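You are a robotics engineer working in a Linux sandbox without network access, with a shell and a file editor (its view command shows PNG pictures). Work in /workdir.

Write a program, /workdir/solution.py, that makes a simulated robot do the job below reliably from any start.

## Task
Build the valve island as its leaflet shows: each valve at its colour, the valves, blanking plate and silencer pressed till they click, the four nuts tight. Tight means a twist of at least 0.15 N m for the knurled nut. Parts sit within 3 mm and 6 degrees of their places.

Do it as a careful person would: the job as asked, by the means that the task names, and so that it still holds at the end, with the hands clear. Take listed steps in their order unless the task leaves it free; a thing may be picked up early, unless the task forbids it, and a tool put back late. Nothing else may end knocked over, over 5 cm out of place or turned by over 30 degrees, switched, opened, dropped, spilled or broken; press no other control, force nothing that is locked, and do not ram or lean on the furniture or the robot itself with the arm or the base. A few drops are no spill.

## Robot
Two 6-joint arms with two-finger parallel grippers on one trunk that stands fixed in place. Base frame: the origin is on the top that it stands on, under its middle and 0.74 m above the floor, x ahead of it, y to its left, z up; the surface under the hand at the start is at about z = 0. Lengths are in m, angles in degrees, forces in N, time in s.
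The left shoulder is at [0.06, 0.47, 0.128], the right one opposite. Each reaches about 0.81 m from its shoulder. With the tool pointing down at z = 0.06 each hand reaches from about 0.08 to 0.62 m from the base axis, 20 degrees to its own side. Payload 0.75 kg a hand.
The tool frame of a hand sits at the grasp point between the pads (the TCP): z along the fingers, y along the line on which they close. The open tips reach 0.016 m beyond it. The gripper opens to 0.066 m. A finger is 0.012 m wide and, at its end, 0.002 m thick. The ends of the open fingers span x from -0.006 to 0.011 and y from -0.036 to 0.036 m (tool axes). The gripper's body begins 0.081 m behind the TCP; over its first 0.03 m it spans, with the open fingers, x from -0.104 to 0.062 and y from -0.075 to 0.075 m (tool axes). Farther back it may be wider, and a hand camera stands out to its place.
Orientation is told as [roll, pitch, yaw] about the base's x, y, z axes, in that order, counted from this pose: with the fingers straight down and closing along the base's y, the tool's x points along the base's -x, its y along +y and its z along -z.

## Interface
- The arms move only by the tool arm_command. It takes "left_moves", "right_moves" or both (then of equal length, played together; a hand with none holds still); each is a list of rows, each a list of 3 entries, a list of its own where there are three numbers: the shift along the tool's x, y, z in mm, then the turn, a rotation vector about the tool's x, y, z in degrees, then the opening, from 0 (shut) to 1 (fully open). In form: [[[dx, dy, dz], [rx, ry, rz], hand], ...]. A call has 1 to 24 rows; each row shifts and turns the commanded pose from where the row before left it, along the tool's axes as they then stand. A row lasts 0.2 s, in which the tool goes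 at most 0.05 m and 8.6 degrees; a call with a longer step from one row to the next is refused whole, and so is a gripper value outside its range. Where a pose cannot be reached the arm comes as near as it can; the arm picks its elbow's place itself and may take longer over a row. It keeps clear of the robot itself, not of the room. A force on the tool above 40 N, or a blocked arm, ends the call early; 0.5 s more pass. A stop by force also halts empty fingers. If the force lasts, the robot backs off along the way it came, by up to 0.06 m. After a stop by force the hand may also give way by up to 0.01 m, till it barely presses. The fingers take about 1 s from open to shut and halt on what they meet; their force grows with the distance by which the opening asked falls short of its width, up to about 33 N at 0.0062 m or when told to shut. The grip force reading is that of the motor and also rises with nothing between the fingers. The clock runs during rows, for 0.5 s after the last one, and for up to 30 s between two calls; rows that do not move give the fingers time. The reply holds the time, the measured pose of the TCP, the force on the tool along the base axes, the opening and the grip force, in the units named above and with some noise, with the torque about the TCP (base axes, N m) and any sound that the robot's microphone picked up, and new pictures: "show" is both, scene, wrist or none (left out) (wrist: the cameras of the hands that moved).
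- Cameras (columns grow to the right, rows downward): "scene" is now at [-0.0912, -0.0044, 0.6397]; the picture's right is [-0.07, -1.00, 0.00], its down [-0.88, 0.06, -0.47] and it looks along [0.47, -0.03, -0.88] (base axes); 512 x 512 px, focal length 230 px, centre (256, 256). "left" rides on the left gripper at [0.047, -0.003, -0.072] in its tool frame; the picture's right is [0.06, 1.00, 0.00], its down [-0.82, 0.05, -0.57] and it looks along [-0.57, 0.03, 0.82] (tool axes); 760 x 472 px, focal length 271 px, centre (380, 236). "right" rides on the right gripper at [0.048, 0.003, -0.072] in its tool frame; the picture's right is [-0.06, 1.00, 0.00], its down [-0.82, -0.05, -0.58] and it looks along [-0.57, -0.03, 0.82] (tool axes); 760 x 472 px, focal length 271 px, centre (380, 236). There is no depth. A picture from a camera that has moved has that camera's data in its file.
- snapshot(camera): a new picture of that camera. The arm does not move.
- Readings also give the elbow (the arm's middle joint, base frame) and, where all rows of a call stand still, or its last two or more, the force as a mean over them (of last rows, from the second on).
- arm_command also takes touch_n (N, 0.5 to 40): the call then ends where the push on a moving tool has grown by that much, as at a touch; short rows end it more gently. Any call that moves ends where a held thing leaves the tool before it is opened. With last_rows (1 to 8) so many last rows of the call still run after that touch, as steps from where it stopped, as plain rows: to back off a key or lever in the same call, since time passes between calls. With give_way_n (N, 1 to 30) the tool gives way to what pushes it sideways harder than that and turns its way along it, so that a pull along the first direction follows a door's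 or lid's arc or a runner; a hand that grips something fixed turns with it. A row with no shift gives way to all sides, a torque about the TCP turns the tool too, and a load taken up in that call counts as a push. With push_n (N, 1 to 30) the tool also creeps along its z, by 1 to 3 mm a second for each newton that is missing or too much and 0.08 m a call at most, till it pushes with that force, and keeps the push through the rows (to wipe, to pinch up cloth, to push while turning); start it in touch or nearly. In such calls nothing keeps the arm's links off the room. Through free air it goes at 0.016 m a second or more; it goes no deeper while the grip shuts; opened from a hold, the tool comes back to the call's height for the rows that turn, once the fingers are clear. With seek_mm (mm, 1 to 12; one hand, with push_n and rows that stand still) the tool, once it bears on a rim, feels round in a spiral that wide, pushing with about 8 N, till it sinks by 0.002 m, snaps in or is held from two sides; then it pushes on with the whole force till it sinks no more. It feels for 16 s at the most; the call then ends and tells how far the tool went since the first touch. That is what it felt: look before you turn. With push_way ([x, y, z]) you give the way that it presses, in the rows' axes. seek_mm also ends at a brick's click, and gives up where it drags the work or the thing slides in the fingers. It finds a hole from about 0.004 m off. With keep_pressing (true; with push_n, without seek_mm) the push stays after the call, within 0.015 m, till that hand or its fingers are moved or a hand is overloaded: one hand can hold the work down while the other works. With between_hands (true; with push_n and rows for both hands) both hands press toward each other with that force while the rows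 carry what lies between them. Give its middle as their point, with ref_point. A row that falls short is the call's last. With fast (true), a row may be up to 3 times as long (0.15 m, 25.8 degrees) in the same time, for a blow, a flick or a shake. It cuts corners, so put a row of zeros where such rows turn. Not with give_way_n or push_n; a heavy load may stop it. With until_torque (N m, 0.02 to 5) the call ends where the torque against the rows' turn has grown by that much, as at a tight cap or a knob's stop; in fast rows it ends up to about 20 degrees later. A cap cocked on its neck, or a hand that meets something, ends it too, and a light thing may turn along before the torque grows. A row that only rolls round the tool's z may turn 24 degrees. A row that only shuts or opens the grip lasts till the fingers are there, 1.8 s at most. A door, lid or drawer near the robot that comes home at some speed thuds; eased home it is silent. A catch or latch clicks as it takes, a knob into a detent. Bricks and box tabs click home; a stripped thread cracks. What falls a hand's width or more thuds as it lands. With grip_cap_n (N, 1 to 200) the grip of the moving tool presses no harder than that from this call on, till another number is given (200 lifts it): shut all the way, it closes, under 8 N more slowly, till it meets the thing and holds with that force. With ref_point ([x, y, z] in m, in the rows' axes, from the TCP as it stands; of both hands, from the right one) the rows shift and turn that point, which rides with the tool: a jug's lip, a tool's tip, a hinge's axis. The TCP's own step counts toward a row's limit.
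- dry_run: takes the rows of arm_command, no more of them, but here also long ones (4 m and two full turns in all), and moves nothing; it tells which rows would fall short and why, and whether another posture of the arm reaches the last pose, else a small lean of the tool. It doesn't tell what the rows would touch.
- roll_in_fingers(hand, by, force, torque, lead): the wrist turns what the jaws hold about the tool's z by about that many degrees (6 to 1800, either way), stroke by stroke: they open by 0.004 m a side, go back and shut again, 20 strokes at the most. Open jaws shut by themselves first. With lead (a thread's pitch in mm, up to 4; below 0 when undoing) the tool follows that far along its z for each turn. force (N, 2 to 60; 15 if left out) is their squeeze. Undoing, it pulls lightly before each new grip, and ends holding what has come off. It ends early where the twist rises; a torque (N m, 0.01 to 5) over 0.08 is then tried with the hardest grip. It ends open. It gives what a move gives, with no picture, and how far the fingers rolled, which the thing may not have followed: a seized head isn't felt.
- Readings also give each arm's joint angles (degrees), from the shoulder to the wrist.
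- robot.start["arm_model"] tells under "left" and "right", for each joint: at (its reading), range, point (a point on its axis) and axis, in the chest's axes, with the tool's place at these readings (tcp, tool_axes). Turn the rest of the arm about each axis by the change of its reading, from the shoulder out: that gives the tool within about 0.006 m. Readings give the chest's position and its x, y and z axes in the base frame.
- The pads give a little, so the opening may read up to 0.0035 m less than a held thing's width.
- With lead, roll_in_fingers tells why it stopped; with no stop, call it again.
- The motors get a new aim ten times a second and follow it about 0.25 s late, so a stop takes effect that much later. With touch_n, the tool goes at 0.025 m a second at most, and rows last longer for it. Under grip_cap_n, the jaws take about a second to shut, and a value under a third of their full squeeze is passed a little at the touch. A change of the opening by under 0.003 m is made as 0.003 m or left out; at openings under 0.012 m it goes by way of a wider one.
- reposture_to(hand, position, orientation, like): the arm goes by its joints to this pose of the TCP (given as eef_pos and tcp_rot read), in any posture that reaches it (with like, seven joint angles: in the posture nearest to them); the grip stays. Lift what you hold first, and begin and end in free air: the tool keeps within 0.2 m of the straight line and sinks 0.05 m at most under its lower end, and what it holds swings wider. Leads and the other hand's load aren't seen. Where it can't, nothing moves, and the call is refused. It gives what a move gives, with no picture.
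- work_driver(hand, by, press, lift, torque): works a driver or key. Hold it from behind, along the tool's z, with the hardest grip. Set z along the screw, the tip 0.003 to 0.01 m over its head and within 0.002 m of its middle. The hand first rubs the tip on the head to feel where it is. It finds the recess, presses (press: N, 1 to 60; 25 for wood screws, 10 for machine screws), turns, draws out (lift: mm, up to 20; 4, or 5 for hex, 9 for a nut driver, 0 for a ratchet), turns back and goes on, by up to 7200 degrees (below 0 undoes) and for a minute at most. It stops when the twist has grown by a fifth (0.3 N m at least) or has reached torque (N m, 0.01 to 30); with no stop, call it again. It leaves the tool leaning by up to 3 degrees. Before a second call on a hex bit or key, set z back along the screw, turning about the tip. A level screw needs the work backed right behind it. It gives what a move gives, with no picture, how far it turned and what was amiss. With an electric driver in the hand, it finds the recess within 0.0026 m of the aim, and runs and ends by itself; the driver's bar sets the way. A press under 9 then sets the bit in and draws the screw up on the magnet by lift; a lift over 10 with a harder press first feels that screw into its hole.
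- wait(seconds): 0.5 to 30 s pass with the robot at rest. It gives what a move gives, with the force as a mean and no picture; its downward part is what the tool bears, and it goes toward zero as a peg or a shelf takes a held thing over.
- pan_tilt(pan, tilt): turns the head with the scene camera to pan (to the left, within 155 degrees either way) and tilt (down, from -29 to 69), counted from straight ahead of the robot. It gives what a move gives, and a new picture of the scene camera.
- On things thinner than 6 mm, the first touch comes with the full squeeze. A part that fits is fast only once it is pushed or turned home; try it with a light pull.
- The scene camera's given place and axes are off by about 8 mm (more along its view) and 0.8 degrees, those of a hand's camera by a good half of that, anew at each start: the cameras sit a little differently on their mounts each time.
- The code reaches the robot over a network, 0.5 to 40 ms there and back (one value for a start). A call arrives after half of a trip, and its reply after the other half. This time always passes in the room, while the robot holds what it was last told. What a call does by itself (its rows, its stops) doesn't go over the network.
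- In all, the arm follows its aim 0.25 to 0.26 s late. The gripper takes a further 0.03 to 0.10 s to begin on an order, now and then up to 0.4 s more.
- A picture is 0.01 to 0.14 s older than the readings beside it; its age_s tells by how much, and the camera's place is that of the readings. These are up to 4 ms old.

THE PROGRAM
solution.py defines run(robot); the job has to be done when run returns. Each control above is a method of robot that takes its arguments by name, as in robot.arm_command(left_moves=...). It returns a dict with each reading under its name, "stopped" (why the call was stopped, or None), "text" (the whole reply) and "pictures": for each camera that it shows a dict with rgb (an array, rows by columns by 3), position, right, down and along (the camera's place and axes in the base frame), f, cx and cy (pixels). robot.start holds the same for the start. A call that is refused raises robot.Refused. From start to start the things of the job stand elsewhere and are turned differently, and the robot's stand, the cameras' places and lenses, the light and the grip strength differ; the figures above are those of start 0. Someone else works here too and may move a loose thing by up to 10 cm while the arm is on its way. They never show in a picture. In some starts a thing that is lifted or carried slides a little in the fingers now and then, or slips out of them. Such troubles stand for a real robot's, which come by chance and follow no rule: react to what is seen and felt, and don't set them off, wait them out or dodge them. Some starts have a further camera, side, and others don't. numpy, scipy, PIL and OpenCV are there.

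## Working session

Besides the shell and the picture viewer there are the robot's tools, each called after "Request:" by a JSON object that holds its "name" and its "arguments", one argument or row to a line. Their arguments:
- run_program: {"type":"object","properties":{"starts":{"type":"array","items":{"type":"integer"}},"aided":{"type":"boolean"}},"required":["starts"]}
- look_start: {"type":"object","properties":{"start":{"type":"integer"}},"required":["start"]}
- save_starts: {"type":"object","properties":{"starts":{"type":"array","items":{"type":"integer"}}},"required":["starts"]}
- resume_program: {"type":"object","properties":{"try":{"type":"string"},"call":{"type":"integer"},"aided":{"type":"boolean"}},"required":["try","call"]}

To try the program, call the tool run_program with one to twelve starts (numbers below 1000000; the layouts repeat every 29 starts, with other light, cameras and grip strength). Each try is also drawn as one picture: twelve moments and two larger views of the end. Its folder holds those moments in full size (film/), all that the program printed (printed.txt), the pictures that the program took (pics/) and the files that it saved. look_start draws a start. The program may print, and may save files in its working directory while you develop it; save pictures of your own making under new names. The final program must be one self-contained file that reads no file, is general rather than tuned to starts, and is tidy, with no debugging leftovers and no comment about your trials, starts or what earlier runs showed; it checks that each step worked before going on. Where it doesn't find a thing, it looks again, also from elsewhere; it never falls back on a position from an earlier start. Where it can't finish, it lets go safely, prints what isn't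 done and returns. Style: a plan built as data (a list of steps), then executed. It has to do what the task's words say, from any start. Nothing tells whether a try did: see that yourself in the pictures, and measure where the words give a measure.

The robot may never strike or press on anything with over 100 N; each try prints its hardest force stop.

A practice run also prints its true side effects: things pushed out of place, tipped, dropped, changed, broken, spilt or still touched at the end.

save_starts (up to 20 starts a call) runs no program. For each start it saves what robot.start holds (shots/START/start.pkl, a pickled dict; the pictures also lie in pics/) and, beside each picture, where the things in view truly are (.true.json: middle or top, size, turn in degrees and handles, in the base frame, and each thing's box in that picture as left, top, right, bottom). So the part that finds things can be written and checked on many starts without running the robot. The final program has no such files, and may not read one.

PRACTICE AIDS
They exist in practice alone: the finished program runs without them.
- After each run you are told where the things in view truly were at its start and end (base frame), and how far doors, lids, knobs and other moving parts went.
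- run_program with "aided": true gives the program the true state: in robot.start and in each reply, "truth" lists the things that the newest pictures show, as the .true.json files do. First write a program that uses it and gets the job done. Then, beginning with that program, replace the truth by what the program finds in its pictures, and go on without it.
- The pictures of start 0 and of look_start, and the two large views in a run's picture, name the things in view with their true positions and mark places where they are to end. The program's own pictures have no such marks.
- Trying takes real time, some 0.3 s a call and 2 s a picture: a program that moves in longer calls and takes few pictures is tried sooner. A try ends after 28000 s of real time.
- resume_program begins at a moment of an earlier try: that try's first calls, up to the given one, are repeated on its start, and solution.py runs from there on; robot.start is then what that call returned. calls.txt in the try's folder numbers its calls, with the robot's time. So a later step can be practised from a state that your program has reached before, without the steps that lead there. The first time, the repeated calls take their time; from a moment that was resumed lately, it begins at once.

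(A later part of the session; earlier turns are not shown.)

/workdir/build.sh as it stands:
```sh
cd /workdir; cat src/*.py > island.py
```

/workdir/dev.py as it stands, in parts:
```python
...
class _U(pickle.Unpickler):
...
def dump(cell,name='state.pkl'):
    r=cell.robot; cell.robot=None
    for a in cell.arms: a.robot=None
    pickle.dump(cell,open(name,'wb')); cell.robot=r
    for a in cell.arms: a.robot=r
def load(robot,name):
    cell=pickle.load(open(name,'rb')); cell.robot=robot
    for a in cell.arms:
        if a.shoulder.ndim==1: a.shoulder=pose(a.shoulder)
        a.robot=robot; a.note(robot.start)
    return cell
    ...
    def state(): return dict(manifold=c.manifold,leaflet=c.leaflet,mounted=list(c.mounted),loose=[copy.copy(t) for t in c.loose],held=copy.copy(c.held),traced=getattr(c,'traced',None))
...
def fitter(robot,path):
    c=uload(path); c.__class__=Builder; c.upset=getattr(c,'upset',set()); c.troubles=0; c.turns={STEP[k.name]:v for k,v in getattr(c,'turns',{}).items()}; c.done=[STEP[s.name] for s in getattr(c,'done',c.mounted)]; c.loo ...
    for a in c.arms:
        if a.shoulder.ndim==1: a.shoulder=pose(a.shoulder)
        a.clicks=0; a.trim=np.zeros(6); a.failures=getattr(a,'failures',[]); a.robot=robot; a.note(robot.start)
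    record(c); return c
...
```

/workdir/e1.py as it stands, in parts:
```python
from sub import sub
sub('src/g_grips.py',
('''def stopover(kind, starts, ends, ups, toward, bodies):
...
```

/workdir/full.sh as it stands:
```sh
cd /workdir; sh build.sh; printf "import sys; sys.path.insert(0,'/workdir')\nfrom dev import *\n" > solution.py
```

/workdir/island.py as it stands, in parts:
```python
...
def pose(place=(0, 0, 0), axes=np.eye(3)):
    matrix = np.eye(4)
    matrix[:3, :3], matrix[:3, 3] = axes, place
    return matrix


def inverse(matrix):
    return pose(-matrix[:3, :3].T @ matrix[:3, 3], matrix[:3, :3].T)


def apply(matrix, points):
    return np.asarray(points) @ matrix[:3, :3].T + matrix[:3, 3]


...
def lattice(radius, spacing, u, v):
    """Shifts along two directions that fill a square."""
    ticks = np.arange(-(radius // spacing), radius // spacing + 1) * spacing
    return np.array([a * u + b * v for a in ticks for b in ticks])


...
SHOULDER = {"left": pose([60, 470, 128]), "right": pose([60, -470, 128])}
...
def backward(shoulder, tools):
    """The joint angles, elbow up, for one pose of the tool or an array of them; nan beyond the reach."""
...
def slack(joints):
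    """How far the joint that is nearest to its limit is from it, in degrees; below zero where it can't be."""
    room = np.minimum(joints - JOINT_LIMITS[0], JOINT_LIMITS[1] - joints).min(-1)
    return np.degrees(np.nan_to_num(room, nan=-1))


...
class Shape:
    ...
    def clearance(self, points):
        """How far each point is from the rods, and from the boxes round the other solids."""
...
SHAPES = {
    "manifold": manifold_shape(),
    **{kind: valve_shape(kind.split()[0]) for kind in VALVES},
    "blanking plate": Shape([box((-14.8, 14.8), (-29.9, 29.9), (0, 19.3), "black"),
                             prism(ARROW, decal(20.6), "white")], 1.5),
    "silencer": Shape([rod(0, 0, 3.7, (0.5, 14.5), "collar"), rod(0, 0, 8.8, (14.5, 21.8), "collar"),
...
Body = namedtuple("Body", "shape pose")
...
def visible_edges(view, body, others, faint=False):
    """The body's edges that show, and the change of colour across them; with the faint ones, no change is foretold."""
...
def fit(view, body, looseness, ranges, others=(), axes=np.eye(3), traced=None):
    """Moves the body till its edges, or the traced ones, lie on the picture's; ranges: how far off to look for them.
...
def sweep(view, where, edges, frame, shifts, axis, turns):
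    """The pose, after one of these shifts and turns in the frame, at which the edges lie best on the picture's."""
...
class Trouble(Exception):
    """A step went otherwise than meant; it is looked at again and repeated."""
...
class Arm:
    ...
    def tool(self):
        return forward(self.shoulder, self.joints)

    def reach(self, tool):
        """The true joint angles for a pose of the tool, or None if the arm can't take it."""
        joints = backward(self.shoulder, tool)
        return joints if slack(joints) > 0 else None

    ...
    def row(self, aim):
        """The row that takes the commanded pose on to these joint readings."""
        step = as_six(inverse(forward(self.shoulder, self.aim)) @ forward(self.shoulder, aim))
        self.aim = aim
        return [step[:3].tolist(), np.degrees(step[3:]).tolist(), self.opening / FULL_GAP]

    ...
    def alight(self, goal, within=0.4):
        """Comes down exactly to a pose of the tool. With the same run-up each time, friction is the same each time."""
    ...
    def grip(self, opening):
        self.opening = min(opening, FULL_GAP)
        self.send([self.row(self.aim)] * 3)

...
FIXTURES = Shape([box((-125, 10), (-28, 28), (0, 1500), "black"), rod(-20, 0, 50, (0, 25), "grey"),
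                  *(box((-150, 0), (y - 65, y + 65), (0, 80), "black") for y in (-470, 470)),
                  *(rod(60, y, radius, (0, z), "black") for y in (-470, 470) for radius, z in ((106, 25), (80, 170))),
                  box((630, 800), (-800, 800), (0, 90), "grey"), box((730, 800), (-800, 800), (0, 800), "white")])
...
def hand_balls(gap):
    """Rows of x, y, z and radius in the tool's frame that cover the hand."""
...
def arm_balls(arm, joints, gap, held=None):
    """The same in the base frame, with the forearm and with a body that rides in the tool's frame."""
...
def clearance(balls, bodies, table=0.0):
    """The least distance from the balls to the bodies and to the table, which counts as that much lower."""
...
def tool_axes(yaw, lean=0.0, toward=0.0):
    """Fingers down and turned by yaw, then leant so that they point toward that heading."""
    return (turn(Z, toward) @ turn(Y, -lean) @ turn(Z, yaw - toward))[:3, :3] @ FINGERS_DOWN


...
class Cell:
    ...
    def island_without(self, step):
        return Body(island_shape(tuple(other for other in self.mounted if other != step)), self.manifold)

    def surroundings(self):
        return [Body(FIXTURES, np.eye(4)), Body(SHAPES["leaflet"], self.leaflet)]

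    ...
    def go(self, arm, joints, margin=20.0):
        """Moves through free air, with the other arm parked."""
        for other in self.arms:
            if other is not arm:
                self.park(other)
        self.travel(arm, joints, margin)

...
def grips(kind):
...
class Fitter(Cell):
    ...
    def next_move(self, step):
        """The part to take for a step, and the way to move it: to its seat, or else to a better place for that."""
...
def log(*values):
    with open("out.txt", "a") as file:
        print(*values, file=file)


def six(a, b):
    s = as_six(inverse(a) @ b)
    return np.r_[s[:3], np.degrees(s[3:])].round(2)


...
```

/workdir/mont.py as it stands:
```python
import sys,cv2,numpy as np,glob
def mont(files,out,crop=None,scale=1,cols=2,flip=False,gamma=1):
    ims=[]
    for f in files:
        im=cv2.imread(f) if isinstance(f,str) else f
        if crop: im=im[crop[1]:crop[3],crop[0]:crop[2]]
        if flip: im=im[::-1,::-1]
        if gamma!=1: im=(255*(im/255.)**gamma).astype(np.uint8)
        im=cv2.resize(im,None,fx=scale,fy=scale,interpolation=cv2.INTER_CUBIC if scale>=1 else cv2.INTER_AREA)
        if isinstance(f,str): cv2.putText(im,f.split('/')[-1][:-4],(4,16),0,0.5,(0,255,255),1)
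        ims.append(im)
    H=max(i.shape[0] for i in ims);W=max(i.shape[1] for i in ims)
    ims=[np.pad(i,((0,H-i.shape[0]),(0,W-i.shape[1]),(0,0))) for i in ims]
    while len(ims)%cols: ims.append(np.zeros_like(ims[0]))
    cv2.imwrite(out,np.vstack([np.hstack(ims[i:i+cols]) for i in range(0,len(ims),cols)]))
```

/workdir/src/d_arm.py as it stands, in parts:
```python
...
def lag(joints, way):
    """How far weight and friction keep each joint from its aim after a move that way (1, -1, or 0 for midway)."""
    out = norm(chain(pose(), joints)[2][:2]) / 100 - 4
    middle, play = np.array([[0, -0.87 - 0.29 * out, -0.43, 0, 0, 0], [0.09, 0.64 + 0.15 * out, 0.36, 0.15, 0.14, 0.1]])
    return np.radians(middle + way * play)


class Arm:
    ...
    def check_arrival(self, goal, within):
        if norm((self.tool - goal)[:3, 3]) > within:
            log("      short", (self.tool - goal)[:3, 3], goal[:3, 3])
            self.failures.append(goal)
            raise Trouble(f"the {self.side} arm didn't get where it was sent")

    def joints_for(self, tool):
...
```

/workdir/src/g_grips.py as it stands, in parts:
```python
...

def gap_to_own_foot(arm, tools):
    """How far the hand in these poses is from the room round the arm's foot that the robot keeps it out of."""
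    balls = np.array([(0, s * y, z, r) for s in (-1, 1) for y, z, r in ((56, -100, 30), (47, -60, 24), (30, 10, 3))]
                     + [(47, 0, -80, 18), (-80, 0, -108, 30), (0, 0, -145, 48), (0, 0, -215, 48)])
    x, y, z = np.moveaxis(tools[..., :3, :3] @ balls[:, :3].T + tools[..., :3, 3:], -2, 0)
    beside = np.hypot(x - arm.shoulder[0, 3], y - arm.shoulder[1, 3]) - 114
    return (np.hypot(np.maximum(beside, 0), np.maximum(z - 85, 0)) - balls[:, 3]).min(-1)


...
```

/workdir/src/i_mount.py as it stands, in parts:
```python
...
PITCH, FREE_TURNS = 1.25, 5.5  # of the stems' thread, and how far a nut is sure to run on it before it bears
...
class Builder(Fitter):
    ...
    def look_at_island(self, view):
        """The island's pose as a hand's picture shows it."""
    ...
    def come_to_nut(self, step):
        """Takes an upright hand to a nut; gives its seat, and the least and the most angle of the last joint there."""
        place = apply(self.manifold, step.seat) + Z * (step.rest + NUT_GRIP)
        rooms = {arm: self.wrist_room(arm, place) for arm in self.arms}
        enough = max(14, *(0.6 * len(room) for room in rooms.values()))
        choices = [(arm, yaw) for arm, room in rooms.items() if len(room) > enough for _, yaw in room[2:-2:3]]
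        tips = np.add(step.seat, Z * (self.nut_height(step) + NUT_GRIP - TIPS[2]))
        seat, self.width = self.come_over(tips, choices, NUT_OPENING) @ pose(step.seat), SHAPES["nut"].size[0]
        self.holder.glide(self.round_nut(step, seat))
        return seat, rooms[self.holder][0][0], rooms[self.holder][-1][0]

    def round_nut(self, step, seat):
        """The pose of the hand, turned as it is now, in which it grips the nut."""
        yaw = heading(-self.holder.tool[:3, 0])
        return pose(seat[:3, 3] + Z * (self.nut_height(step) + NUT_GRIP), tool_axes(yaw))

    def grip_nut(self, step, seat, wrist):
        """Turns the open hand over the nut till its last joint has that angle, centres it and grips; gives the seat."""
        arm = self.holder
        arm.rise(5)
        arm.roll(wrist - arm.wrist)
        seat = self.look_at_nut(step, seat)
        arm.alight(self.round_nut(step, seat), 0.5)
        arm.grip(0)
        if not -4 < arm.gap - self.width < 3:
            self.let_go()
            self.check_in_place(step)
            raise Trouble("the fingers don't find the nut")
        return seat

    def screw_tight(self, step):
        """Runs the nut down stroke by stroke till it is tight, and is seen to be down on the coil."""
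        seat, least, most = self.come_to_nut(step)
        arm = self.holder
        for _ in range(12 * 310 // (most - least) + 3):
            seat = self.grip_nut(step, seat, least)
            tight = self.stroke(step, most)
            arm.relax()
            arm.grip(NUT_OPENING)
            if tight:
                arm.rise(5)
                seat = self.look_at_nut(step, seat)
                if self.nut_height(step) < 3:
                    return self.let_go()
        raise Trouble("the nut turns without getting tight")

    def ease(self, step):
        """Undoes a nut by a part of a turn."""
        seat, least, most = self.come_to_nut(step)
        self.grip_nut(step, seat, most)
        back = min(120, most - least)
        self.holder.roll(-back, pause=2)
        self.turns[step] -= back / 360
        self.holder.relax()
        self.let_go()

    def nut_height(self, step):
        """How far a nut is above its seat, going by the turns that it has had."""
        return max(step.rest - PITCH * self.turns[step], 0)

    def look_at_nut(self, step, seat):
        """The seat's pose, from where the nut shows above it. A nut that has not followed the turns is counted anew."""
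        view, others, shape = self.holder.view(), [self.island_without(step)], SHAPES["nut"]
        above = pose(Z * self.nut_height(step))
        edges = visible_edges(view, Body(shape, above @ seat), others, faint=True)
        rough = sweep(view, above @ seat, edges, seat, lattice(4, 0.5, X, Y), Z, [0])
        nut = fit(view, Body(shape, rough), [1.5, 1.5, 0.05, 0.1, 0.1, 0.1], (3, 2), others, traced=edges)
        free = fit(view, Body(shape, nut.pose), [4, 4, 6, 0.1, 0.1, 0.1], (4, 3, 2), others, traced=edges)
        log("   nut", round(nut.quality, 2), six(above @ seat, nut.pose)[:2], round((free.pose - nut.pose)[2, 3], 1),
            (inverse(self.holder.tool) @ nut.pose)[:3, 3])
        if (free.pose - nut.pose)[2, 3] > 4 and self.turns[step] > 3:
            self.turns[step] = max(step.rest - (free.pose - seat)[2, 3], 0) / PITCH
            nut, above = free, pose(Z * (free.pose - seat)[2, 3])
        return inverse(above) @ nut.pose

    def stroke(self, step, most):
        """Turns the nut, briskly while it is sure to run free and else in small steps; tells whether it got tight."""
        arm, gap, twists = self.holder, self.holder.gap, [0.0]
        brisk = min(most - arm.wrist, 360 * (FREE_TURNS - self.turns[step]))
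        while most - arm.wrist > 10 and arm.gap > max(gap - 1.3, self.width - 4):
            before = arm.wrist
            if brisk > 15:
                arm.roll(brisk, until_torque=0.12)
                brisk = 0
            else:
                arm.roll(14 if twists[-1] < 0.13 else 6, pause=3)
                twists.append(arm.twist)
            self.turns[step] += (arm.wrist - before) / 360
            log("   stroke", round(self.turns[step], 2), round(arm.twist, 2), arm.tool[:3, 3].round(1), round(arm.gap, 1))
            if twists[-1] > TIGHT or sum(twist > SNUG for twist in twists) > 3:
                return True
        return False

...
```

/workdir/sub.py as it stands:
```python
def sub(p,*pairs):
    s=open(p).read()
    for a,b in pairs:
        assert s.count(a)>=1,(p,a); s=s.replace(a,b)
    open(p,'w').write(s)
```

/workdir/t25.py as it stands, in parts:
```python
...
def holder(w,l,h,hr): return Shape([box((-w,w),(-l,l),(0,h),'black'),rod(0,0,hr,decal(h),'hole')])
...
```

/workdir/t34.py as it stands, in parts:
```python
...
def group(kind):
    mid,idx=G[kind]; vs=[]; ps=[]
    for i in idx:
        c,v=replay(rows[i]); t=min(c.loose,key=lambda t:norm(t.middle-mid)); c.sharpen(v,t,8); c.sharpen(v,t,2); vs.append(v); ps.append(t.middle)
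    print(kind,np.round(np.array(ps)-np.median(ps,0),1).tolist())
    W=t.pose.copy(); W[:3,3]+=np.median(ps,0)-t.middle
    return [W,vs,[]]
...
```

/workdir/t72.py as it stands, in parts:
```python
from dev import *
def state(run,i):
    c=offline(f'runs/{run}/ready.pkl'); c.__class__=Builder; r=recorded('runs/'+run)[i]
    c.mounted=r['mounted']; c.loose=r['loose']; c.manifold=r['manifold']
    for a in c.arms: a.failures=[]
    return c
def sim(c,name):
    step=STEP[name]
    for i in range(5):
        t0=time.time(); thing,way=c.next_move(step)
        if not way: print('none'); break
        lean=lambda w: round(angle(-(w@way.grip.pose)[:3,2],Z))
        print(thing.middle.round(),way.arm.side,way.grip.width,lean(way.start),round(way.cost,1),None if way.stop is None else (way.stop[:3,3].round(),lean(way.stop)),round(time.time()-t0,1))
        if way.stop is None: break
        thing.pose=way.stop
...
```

```bash
cd /workdir && python - <<'E'
from sub import sub
s=open('src/i_mount.py').read()
a=s.index('    def look_at_nut('); b=s.index('    def stroke(')
s=s[:a]+'''    def look_at_nut(self, step):
        """The seat's pose, from where the nut shows above it. A nut that has not followed the turns is counted anew."""
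        view, shape = self.holder.view(), SHAPES["nut"]
        island = self.look_at_island(view)
        seat, others = island @ pose(step.seat), [self.island_without(step)._replace(pose=island)]
        edges = visible_edges(view, Body(shape, pose(Z * self.nut_height(step)) @ seat), others, faint=True)
        rough = sweep(view, seat, edges, seat, np.arange(-2, 12, 0.5)[:, None] * Z, Z, [0])
        on_stem = fit(view, Body(shape, rough), [0.05, 0.05, 3, 0.1, 0.1, 0.1], (3, 2), others, traced=edges)
        height = (on_stem.pose - seat)[2, 3]
        if on_stem.quality > 0.4 and height > self.nut_height(step) + 3.5:
            self.turns[step] = max(step.rest - height, 0) / PITCH
        above = pose(Z * self.nut_height(step))
        rough = sweep(view, above @ seat, edges, seat, lattice(3, 0.5, X, Y), Z, [0])
        nut = fit(view, Body(shape, rough), [1.5, 1.5, 0.05, 0.1, 0.1, 0.1], (3, 2), others, traced=edges)
        log("   nut", round(nut.quality, 2), six(above @ seat, nut.pose)[:2], round(height - self.nut_height(step), 1),
            (inverse(self.holder.tool) @ nut.pose)[:3, 3])
        return inverse(above) @ nut.pose

'''+s[b:]
open('src/i_mount.py','w').write(s)
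sub('src/i_mount.py',
('"""Takes an upright hand to a nut; gives its seat, and the least and the most angle of the last joint there."""','"""Takes an upright hand to a nut; gives the least and the most angle that the last joint can take there."""'),
('return seat, rooms[self.holder][0][0], rooms[self.holder][-1][0]','return rooms[self.holder][0][0], rooms[self.holder][-1][0]'),
('''    def grip_nut(self, step, seat, wrist):
        """Turns the open hand over the nut till its last joint has that angle, centres it and grips; gives the seat."""''','''    def grip_nut(self, step, wrist):
        """Turns the open hand over the nut till its last joint has that angle, centres it and grips."""'''),
('''        seat = self.look_at_nut(step, seat)
        arm.alight(self.round_nut(step, seat), 0.5)''','''        seat = self.look_at_nut(step)
        arm.alight(self.round_nut(step, seat), 0.5)'''),
('''            raise Trouble("the fingers don't find the nut")
        return seat
''','''            raise Trouble("the fingers don't find the nut")
'''),
('seat, least, most = self.come_to_nut(step)','least, most = self.come_to_nut(step)'),
('seat = self.grip_nut(step, seat, least)','self.grip_nut(step, least)'),
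('''                seat = self.look_at_nut(step, seat)
''','''                self.look_at_nut(step)
'''),
('self.grip_nut(step, seat, most)','self.grip_nut(step, most)'))
E
sh build.sh; python - <<'E'
import glob,re,collections
C=collections.defaultdict(collections.Counter)
for f in sorted(glob.glob('/workdir/runs/0[45]*/out.txt')):
    name=None; seq=[]
    for l in open(f):
        if l.startswith(('STEP','MARK')):
            if name and seq: C[name.split()[-1]][' '.join(seq)]+=1
            name=l[5:].strip() if l.startswith('STEP') else None; seq=[]; stop=''
        if 'passed its limit' in l: stop='!'
        m=re.match(r'\s+pressed (\d+) \[.*?\] (\d)',l)
        if m: seq.append(m.group(1)+stop+'*'*(m.group(2)!='0')); stop=''
for k,v in C.items(): print(k,dict(v))
E
for s in 81 87 89; do grep -A25 "down blanking" runs/056_start$s/out.txt | grep "pressed\|lowered\|snap" | cut -c1-120; done
```

```text
valve {'20*': 119, '20 30*': 19, '20': 2}
silencer {'20*': 29, '20 25*': 4, '20!*': 1}
plate {'20 30*': 6, '20': 3, '20*': 19, '20 30!*': 1, '20 30!': 1, '20 30! 25!*': 1, '20 30! 25*': 2, '20 30 25*': 1}
      pressed 20 [-1.1  0.7 33.4] 0 [ 187.77 -171.8    56.43]
      pressed 30 [-2.1 -3.3 -0.3] 0 [ 187.81 -171.62   56.4 ]
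   ! time_s: 617.3 | heard: snap ([193.7, -171.4, 70.4], [-0.9, -0.5, 23.1], 15.2)
      lowered [ 0.5   1.08 -5.57]
      pressed 20 [-0.3  2.8 27.7] 0 [150.6  -39.2   55.56]
      pressed 30 [-0.4  0.3 -1.5] 0 [150.59 -39.22  55.93]
      lowered [ 0.19 -0.22 -5.04]
   ! time_s: 551.1 | heard: snap ([152.0, -44.9, 70.2], [0.9, -5.4, 32.0], 14.3)
      pressed 25 [ 0.9 -5.4 32. ] 1 [152.02 -44.87  70.22]
      pressed 20 [ 0.9  1.7 26.4] 0 [321.14 -11.83  58.18]
      pressed 30 [ 3.7  4.8 -0.7] 0 [320.75 -11.99  58.72]
      lowered [ 0.22 -0.28 -4.9 ]
   ! time_s: 579.4 | heard: snap ([316.5, -10.2, 70.2], [0.8, -0.8, 31.3], 14.3)
      pressed 25 [ 0.8 -0.8 31.3] 1 [316.51 -10.16  70.24]
```

```bash
cd /workdir && grep -v "^gauge\|^#view\|miss\|sank" runs/056_start86/out.txt | sed -n 3,42p | cut -c1-200; sh show.sh 056_start79 "STEP red nut" 14; sh show.sh 056_start81 "STEP green valve" 60 | grep "move\|TROU\|STEP"
```

```text
MARK ready 137.6
STEP red valve
   identify [114. 121.   0.] red valve [110. 121.  15.] [1.   8.65] 0.64
   identify [56.  6.  0.] blanking plate [ 26. -28.  10.] [0.   6.52] 0.41
move red valve [110. 121.  15.] left 19.5 9 lean 45 [ 95. 150.   0.]
   identify [56.  2.  0.] coil [47. -6. 14.] [0.   0.16] 0.16
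   near 0.74 [-0.    0.01 -0.04 -0.06 -0.2  -0.09]
      short [ -0.31 -23.68  22.85] [ 95.87 101.36  26.13]
TROUBLE red valve the left arm didn't get where it was sent
refused
      short [ -3.11 -31.21  18.78] [289.12 471.58 269.5 ]
TROUBLE red valve the left arm didn't get where it was sent
   manifold 0.89 0.83 [320.  16.]
   identify [114. 121.   0.] red valve [109. 122.  15.] [1.   8.94] 0.74
   identify [36. 42.  0.] coil [23. 37. 14.] [0.   6.15] 0.12
move red valve [109. 122.  15.] right 22.9 9 lean 30 [ 95. 150.   0.]
   identify [52. 28.  0.] coil [37. -9. 14.] [0.  6.1] 0.09
   near 0.61 [-0.13  0.04  0.31  0.02 -0.08 -0.11]
   gripped 0.68 210 [-0.26  0.3  -4.5   0.21 -0.04 -0.48]
   held 0.85 277 [-1.63  0.   -0.14 -0.23  0.95 -0.75]
      lowered [ 0.48  1.24 -2.67]
move red valve [ 97. 150.  36.] left 0.0 30 lean 0 None
   identify [58. 30.  0.] blanking plate [37. 20. 10.] [0.   5.89] 0.25
   near 0.62 [ 0.45 -0.53 -0.44 -0.61 -0.11  0.92]
   gripped 0.63 121 [-0.72 -0.29 -0.55 -0.1   0.19  0.14]
   held 0.8 202 [-0.09 -0.05 -0.12  0.04  0.1  -0.02]
   island 0.94 180 [ 0.11 -0.25 -0.01 -0.    0.01 -0.11]
   rel [-0.65  0.14 28.43  0.09  0.03  0.09]
   held 0.81 203 [-0.01 -0.03 -0.01 -0.03  0.01 -0.02]
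   island 0.93 166 [-0.2   0.    0.09  0.    0.01 -0.08]
   rel [-0.33  0.84 15.14  0.26  0.    0.02]
   entry [ 0.3   0.35 13.85  0.05  0.01 -0.06]
      lowered [ -0.81  -1.29 -13.68]
   down red valve [-0.36 -1.02  0.17 -0.23 -0.01  0.03]
   ! time_s: 268.2 | heard: snap ([209.3, 19.1, 66.1], [-0.4, 3.9, 23.6], 29.4)
      pressed 20 [-0.4  3.9 23.6] 1 [209.28  19.08  66.07]
MARK red_valve 274.0
STEP green valve
   identify [219. 131.   0.] green valve [217. 132.  15.] [1.   8.55] 0.65
move green valve [217. 132.  15.] left 23.3 9 lean 45 [270. 150.   0.]
#100 STEP red nut
#101 identify [384 194 0] nut [385 194 7] [1 7] 0.98
move nut [385 194 7] left 0.0 23 lean 0 None
#102 identify [250 192 0] silencer [242 195 9] [0 0] 0.0
#103 near 0.85 [-0.1 0.1 0.1 -0.1 0 0]
#104 gripped 0.92 90 [0 -0.1 0.1 -0.3 0 0]
 ! 794.1 | stopped in row 6 (left hand): the held thing left the tool ([385.3, 193.9, 45.4], [0.6, 0.0, 0.0], 0.0)
TROUBLE red nut the fingers don't hold the nut as they should
#105 manifold 0.78 0.88 [386 -60]
#106 identify [383 195 0] nut [384 193 7] [1 7] 0.97
 identify [329 234 0] nut [327 235 7] [1 6.7] 0.9
#107 identify [312 344 0] nut [311 344 7] [1 7.1] 0.92
 identify [278 296 0] nut [277 294 7] [1 6.8] 0.94
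move nut [311 344 7] left 0.0 23 lean 0 None
#27 STEP green valve
move green valve [340 48 35] left 3.8 30 lean 15 None
TROUBLE green valve the left arm was stopped in row 5 (left hand): the held thing left the tool
move green valve [390 56 36] left 3.9 30 lean 15 None
STEP yellow valve
move yellow valve [90 234 15] left 24.3 9 lean 45 [70 250 0]
TROUBLE yellow valve the left arm was stopped in row 16 (left hand): the held thing left the tool
move yellow valve [-36 240 15] left 24.3 9 lean 45 [70 150 0]
move yellow valve [71 149 36] left 3.9 30 lean 15 None
STEP blue valve
move blue valve [199 262 15] left 24.6 9 lean 45 [145 150 0]
move blue valve [144 150 36] right 3.9 30 lean 15 None
```

```bash
cd /workdir && grep -h -B12 "short \[" runs/0[45]*/out.txt | grep "^move\|short" | grep -B1 short | grep -v "^--" | sed 's/  */ /g' | cut -c1-110; cat > t93.py <<'E'
from t85 import *
c=state('056_start86',23); step=STEP['red valve']
thing,way=c.next_move(step); tool=way.start@way.grip.pose; print(way.arm.side,tool.round(2))
for sh in ([0,0,0],[0,-24,23]):
    t=pose(sh)@tool@pose(-Z*0); q=backward(way.arm.shoulder,t); b=arm_balls(way.arm,q,33); d=FIXTURES.clearance(b[:,:3])-b[:,3]; print(d.min(),b[d.argmin()],d.argmin(),len(b),np.degrees(q))
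E
python t93.py; grep -n "dry_run" *.py | head
```

```text
 short [ -1.51 -1.75 -14.82] [251.64 -82.09 170.76]
move silencer [ 227. -332. 9.] right 18.1 18 lean 45 None
 short [ 2.91 -15.5 15.39] [ 230.88 -366.53 32.44]
 short [0.92 0.05 6.99] [ 228.59 -346.71 18.62]
move silencer [ 227. -332. 9.] right 24.1 18 lean 45 None
 short [ 2.08 -15.89 15.16] [ 231.09 -366.58 32.56]
 short [ 1.25 -0.31 6.51] [ 228.71 -346.61 18.47]
 short [ 0.63 -5.55 19.24] [198.58 351.03 22.91]
 short [ 0.77 -4.55 16.46] [198.75 351.09 23.69]
 short [ 0.15 -5.58 17.59] [198.97 351.32 23.99]
 short [ 0.28 -5.5 18.06] [198.73 351.06 22.99]
 short [ 0.89 -5.57 13.58] [199.12 351.18 24.08]
 short [ 0.91 -5.86 19.18] [198.81 351.23 22.87]
move coil [399. -43. 14.] right 0.0 28 lean 0 None
 short [0.87 0.61 5.48] [401.03 -48.75 27.16]
move coil [399. -43. 14.] right 0.7 28 lean 0 None
 short [0.15 1.11 5.68] [400.44 -49.05 26.87]
 short [-0.21 0.6 4.61] [324.98 -5.53 137.41]
 short [-0.16 -0.03 -5.01] [391.17 36.25 114.25]
move red valve [140. 273. 15.] left 25.4 9 lean 30 [170. 250. 0.]
 short [-11.67 2.76 17.81] [115.37 293.33 43.77]
move red valve [274. 267. 15.] left 22.4 9 lean 45 [195. -50. 0.]
 short [ 1. 0.05 15.32] [214.95 298.11 69.33]
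move yellow valve [201. 555. 15.] left 146.0 9 lean 45 [ 95. 275. 0.]
 short [ 9.98 -16.56 16.9 ] [204.52 516.74 38.19]
move yellow valve [201. 555. 15.] left 145.9 9 lean 45 [ 95. 275. 0.]
 short [ 8.58 -19.55 18.89] [204.3 517.47 38.69]
move yellow valve [201. 555. 15.] left 153.9 9 lean 45 [120. 275. 0.]
 short [ 9.89 -19.09 18.55] [204.12 516.88 38.14]
move yellow valve [200. 555. 15.] left 154.6 9 lean 47 [120. 275. 0.]
 short [ 9.29 -16.35 15.87] [204.18 517.41 38.05]
move yellow valve [201. 555. 15.] left 177.9 9 lean 45 [ 95. 275. 0.]
 short [ 9.62 -19.51 18.93] [204.55 517.52 38.75]
move yellow valve [201. 555. 15.] left 178.6 9 lean 45 [ 95. 275. 0.]
 short [ 9.86 -15.35 16.1 ] [204.66 516.83 38.1 ]
move red valve [110. 121. 15.] left 19.5 9 lean 45 [ 95. 150. 0.]
 short [ -0.31 -23.68 22.85] [ 95.87 101.36 26.13]
 short [ -3.11 -31.21 18.78] [289.12 471.58 269.5 ]
left [[ -0.03   1.    -0.03  96.39]
 [  0.7    0.04   0.71 100.47]
 [  0.71   0.    -0.71  22.88]
 [  0.     0.     0.     1.  ]]
11.399842731369894 [43.4  17.01 82.76 22.  ] 0 130 [-85.34  43.5   74.53   1.63 107.11   2.55]
10.626056240676164 [ 42.63  14.15 127.03  22.  ] 5 130 [-85.54  46.21  64.47   1.57 114.45   2.58]
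```

```bash
cd /workdir && grep " 137.6 s wait" runs/056_start86/calls.txt; cat > solution.py <<'E'
import sys; sys.path.insert(0,'/workdir')
from dev import *
def run(robot):
    c=fitter(robot,'/workdir/runs/056_start86/ready.pkl'); arm=c.arms[0]
    c.go(arm,arm.reach(pose([220,100,230],tool_axes(-60,10,-60))))
    rng=np.random.default_rng(0); res=[]; n=0
    while len(res)<500:
        tool=pose([rng.uniform(20,190),rng.uniform(-120,200),rng.uniform(12,130)],tool_axes(rng.uniform(0,360),rng.uniform(0,55),rng.uniform(0,360)))
        q=backward(SHOULDER['left'],tool)
        if slack(q)<3: continue
        gap=clearance(arm_balls(arm,q-arm.offsets,40),c.surroundings()[:1],np.inf)
        if not -5<gap<45 or clearance(arm_balls(arm,q-arm.offsets,40),[])<0: continue
        keep=arm.aim; arm.opening=40
        up=backward(SHOULDER['left'],pose([120,0,0])@tool)
        if slack(up)<3: continue
        path=[keep+(up-keep)*s for s in np.linspace(0,1,9)[1:]]+[up+(q-up)*s for s in np.linspace(0,1,7)[1:]]
        rows=[arm.row(a) for a in path]; arm.aim=keep
        try: r=robot.dry_run(left_moves=rows)
        except robot.Refused as e: n+=1; log('refused',e); continue
        res.append((tool,q,gap,r['text']))
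        if len(res)<2: print({k:v for k,v in r.items()})
    pickle.dump(res,open('/workdir/mast.pkl','wb'))
E
```

```text
52 137.6 s wait
```

Request:
{"name": "resume_program", "arguments": {
  "try": "056_start86",
  "call": 52
}}

```text
start 86: the program ran to its end; ended at 161 s after 501 calls; force stops 0; side effects: none; picture: runs/057_start86/film.png
truly, at the start (base frame, m): valve manifold middle [0.317, 0.012, 0.025], turned -2.0 degrees; solenoid coil middle [0.257, -0.124, 0.014], turned 128.0 degrees; solenoid coil middle [0.443, -0.396, 0.014], turned 114.0 degrees; solenoid coil middle [0.271, -0.466, 0.014], turned -175.0 degrees; solenoid coil middle [0.384, -0.304, 0.014], turned -167.0 degrees; red valve middle [0.112, 0.122, 0.015], turned 134.0 degrees; knurled nut middle [0.448, 0.149, 0.007], turned 126.0 degrees; green valve middle [0.22, 0.132, 0.015], turned 32.0 degrees; knurled nut middle [0.479, 0.225, 0.007], turned -175.0 degrees; yellow valve middle [0.167, 0.312, 0.015], turned 56.0 degrees; knurled nut middle [0.398, 0.2, 0.007], turned -79.0 degrees; blue valve middle [0.22, 0.232, 0.036], turned -77.0 degrees; knurled nut middle [0.444, 0.361, 0.007], turned 137.0 degrees; silencer middle [0.455, -0.458, 0.009], turned -24.0 degrees; blanking plate middle [0.325, -0.166, 0.01], turned 156.0 degrees; valve island leaflet middle [0.622, -0.172, 0.133], turned -85.0 degrees
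truly, at the end (base frame, m): valve manifold middle [0.317, 0.012, 0.025], turned -2.0 degrees; solenoid coil middle [0.257, -0.124, 0.014], turned 128.0 degrees; solenoid coil middle [0.443, -0.396, 0.014], turned 114.0 degrees; solenoid coil middle [0.271, -0.466, 0.014], turned -175.0 degrees; solenoid coil middle [0.384, -0.304, 0.014], turned -167.0 degrees; red valve middle [0.112, 0.122, 0.015], turned 134.0 degrees; knurled nut middle [0.448, 0.149, 0.007], turned 126.0 degrees; green valve middle [0.22, 0.132, 0.015], turned 32.0 degrees; knurled nut middle [0.479, 0.225, 0.007], turned -175.0 degrees; yellow valve middle [0.167, 0.312, 0.015], turned 56.0 degrees; knurled nut middle [0.398, 0.2, 0.007], turned -79.0 degrees; blue valve middle [0.22, 0.232, 0.036], turned -77.0 degrees; knurled nut middle [0.444, 0.361, 0.007], turned 137.0 degrees; silencer middle [0.455, -0.458, 0.009], turned -24.0 degrees; blanking plate middle [0.325, -0.166, 0.01], turned 156.0 degrees; silencer holder middle [0.38, -0.405, 0.009], turned -90.0 degrees
{'stopped': None, 'text': 'every row is in reach', 'every row is in reach': '', 'pictures': {}}
```

```bash
cd /workdir && cat > t94.py <<'E'
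from dev import *
import re,collections
R=pickle.load(open('mast.pkl','rb')); C=collections.Counter(re.sub(r'[-\d.]+','N',t)[:330] for *_,t in R)
for k,v in C.most_common(6): print(v,k)
print([t for *_,t in R if 'every' not in t][0])
ok=np.array(['every row' in t for *_,t in R]); gap=np.array([r[2] for r in R])
for lo in range(-5,45,5): m=(gap>=lo)&(gap<lo+5); print(lo,m.sum(),round(ok[m].mean(),2))
E
python t94.py
```

```text
461 every row is in reach
18 left hand would fall short: row N (row N: the arm would meet the robot's body; short by N m and N degrees; no clear posture reaches the last pose from here; it does with the tool turned by [N, N, N] degrees about the base axes)
10 left hand would fall short: row N (row N: the arm would meet the robot's body; short by N m and N degrees; no clear posture reaches the last pose from here)
5 left hand would fall short: row N, N (row N: the arm would meet the robot's body; short by N m and N degrees; no clear posture reaches the last pose from here; it does with the tool turned by [N, N, N] degrees about the base axes)
4 left hand would fall short: row N, N (row N: the arm would meet the robot's body; short by N m and N degrees; no clear posture reaches the last pose from here)
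1 left hand would fall short: row N, N, N (row N: the arm would meet the robot's body; short by N m and N degrees; no clear posture reaches the last pose from here)
left hand would fall short: row 14 (row 14: the arm would meet the robot's body; short by 0.004 m and 0.0 degrees; no clear posture reaches the last pose from here; it does with the tool turned by [13.0, 7.0, -4.0] degrees about the base axes)
-5 43 0.77
0 42 0.81
5 51 0.92
10 53 0.91
15 58 0.91
20 42 0.93
25 61 0.93
30 50 1.0
35 51 1.0
40 49 1.0
```

```bash
cd /workdir && cat > t95.py <<'E'
from dev import *
import re
R=pickle.load(open('mast.pkl','rb')); ok=np.array(['every row' in t for *_,t in R])
tools=np.array([r[0] for r in R])
for (tool,q,gap,t) in [r for r in R if 'every' not in r[3]][:40]:
    b=np.c_[apply(tool,hand_balls(40)[:,:3]),hand_balls(40)[:,3]]; d=FIXTURES.clearance(b[:,:3])-b[:,3]; i=d.argmin()
    print(re.findall(r'short by ([\d.]+) m',t),tool[:3,3].round(),'gap',round(gap),'ball',hand_balls(40)[i].round(),b[i,:3].round())
E
python t95.py
```

```text
['0.004'] [ 89. -56.  23.] gap 9 ball [ -80.    0. -108.   30.] [ 34. -66. 145.]
['0.014'] [84. 31. 38.] gap -3 ball [-24.  64. -83.  12.] [ 22.  -6. 117.]
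['0.015'] [49. 38. 54.] gap 6 ball [ 24. -64. -83.  12.] [ 22.  42. 158.]
['0.017'] [ 36. -10.  34.] gap -1 ball [ -3. -22.  16.   0.] [  9. -13.  34.]
['0.015'] [39. 60. 34.] gap 14 ball [ 8. 20. 16.  0.] [16. 48. 36.]
['0.005'] [ 96. -14.  38.] gap 2 ball [-24. -64. -83.  12.] [ 27. -17. 120.]
['0.011'] [88. -3. 40.] gap -1 ball [-24. -64. -83.  12.] [ 24.   5. 126.]
['0.008'] [89. 42. 22.] gap 27 ball [ 24. -64. -83.  12.] [ 53. -31.  92.]
['0.016'] [ 22. -90.  30.] gap -5 ball [ 47.   0. -80.  18.] [  9. -44. 109.]
['0.013'] [102. 128.  91.] gap -5 ball [ -80.    0. -108.   30.] [ 39.  12. 118.]
['0.007'] [34. 70. 68.] gap 25 ball [  8. -22.  16.   0.] [24. 46. 57.]
['0.004'] [46. 36. 90.] gap 8 ball [-15.  34. -50.  16.] [ 41.  27. 151.]
['0.011'] [83. 13. 32.] gap 12 ball [ 24. -64. -83.  12.] [ 38. -25. 122.]
['0.005'] [122.  49.  20.] gap 2 ball [ -15.  -56. -100.   22.] [ 37. -11.  70.]
['0.006'] [ 59. -80.  37.] gap 7 ball [-24.  64. -83.  12.] [34.  9. 93.]
['0.006'] [38. 67. 34.] gap 16 ball [  8. -20.  16.   0.] [24. 46. 37.]
['0.006'] [35. 64. 39.] gap 11 ball [  0.  64. -83.  12.] [ 20.  51. 142.]
['0.021'] [ 68. -49.  43.] gap -3 ball [ 24.  64. -83.  12.] [ 21.  20. 111.]
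['0.016'] [ 71. -37.  38.] gap 21 ball [  8. -22.  16.   0.] [ 46. -28.  31.]
['0.02'] [ 40. -32.  47.] gap 2 ball [ 8. 22. 16.  0.] [ 14. -27.  56.]
['0.014'] [ 78. -18.  50.] gap 20 ball [-24. -64. -83.  12.] [ 46.   1. 151.]
['0.006'] [89. 12. 27.] gap 16 ball [ 24.  64. -83.  12.] [ 22.  53. 100.]
['0.011'] [ 71. -37.  44.] gap 25 ball [-3. 22. 16.  0.] [ 45. -28.  43.]
['0.005'] [ 20. 105.  16.] gap -4 ball [  15.  -56. -100.   22.] [ 18.  45. 115.]
['0.013'] [36. 50. 79.] gap 2 ball [ 15. -34. -50.  16.] [ 33.  23. 135.]
['0.004'] [ 84. -30.  22.] gap 12 ball [ 24.  64. -83.  12.] [30. 43. 79.]
['0.015'] [54.  8. 58.] gap 14 ball [-3. 22. 16.  0.] [28.  7. 65.]
['0.009'] [126. 112.  22.] gap 1 ball [ -80.    0. -108.   30.] [11. 59. 66.]
['0.011'] [30. 93. 42.] gap 26 ball [ 15. -34. -50.  16.] [50. 46. 77.]
['0.015'] [45. 84. 23.] gap -3 ball [ 24. -64. -83.  12.] [ 25.  28. 112.]
['0.007'] [49. 46. 64.] gap 20 ball [  8. -22.  16.   0.] [30. 26. 59.]
['0.005'] [ 71. 116.  32.] gap 1 ball [ 24. -64. -83.  12.] [25. 29. 76.]
['0.007'] [39. 35. 80.] gap 4 ball [  8. -22.  16.   0.] [14. 22. 78.]
['0.016'] [77. -8. 29.] gap 20 ball [ -3. -22.  16.   0.] [50. -5. 25.]
['0.016'] [  29. -101.   36.] gap 4 ball [ 24.  64. -83.  12.] [ 30. -18. 104.]
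['0.007'] [ 75. -29.  29.] gap 0 ball [  0. -64. -83.  12.] [26. 32. 99.]
['0.004'] [150.  72.  18.] gap 17 ball [ -80.    0. -108.   30.] [ 62.  12. 100.]
['0.009'] [129.  53.  18.] gap -2 ball [ -80.    0. -108.   30.] [ 46.   9. 113.]
['0.011'] [71.  9. 28.] gap 19 ball [-3. 22. 16.  0.] [48. -3. 20.]
```

```bash
cd /workdir && cat > t96.py <<'E'
from dev import *
import re
R=pickle.load(open('mast.pkl','rb')); ok=np.array(['every row' in t for *_,t in R])
tools=np.array([r[0] for r in R]); short=np.array([float((re.findall(r'short by ([\d.]+) m',t) or [0])[-1])*1000 for *_,t in R])
balls = np.array([(0, s * y, z, r) for s in (-1, 1) for y, z, r in ((56, -100, 30), (47, -60, 24), (30, 10, 3))]
                     + [(47, 0, -80, 18), (-80, 0, -108, 30), (0, 0, -145, 48), (0, 0, -215, 48)])
x, y, z = np.moveaxis(tools[..., :3, :3] @ balls[:, :3].T + tools[..., :3, 3:], -2, 0)
def gap(cx,r,h):
    b=np.hypot(x-cx,y)-r; return (np.hypot(np.maximum(b,0),np.maximum(z-h,0))+np.minimum(np.maximum(b,z-h),0)-balls[:,3]).min(-1)
out=[]
for cx in (-40,-20,0):
  for r in range(30,110,4):
    for h in range(30,150,10):
      g=gap(cx,r,h)
      for mx,mr in ((-40,0),(-40,20),(-40,30),(-40,40),(-20,20),(0,0),(0,10)):
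        gg=np.minimum(g,gap(mx,mr,2000))
        out.append((((gg<0)&ok).sum()+3*((gg>0)&~ok).sum(),cx,r,h,mx,mr,((gg<0)&ok).sum(),((gg>0)&~ok).sum(),gg[~ok].max().round()))
for o in sorted(out)[:8]: print(*o)
E
python t96.py
```

```text
32 0 54 80 -40 0 23 3 10.0
32 0 54 80 -40 20 23 3 10.0
32 0 54 80 -20 20 23 3 10.0
32 0 54 80 0 0 23 3 10.0
33 -20 66 80 -40 0 15 6 10.0
33 -20 66 80 -40 20 15 6 10.0
33 -20 66 80 -20 20 15 6 10.0
33 -20 66 80 0 0 15 6 10.0
```

```bash
cd /workdir && python - <<'E'
from sub import sub
sub('src/g_grips.py',('''def gap_to_own_foot(arm, tools):
    """How far the hand in these poses is from the room round the arm's foot that the robot keeps it out of."""''','''def gap_to_feet(arm, tools):
    """How far the hand in these poses is from the room round the arm's foot and the mast's that it is kept out of."""'''),
('''    beside = np.hypot(x - arm.shoulder[0, 3], y - arm.shoulder[1, 3]) - 114
''','''    beside = np.minimum(np.hypot(x - arm.shoulder[0, 3], y - arm.shoulder[1, 3]) - 114, np.hypot(x, y) - 54)
'''),('gap_to_own_foot','gap_to_feet'))
sub('src/d_arm.py',('''            self.failures.append(goal)
            raise Trouble(f"the {self.side} arm didn't get''','''            self.failures.append(goal)
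            self.aim = self.read + lag(self.read, self.way)
            raise Trouble(f"the {self.side} arm didn't get'''))
E
sed -i 's/gap_to_own_foot/gap_to_feet/g' t87.py t90.py; sh build.sh; python t93.py | head -5; python - <<'E'
from t72 import *
c=state('056_start86',23)
t=np.array([[-0.03,1,-.03,96.39],[.7,.04,.71,100.47],[.71,0,-.71,22.88],[0,0,0,1]]); print(gap_to_feet(c.arms[0],t),gap_to_feet(c.arms[0],pose([0,-24,23])@t))
E
```

```text
left [[ -0.03   1.    -0.02 109.27]
 [  0.86   0.04   0.5  131.34]
 [  0.5    0.    -0.86  24.79]
 [  0.     0.     0.     1.  ]]
37.4558182501012 [ 55.61  66.14 103.72  22.  ] 0 130 [-83.1   28.25  95.52   2.11  86.34   4.21]
-21.120000000000005 -16.746926892708434
```

```bash
cd /workdir && sh full.sh && echo "# batch 58" >> solution.py && python strip.py final_try.py && cp -r src src_058
```

```text
2107 lines; 0 over 120
```

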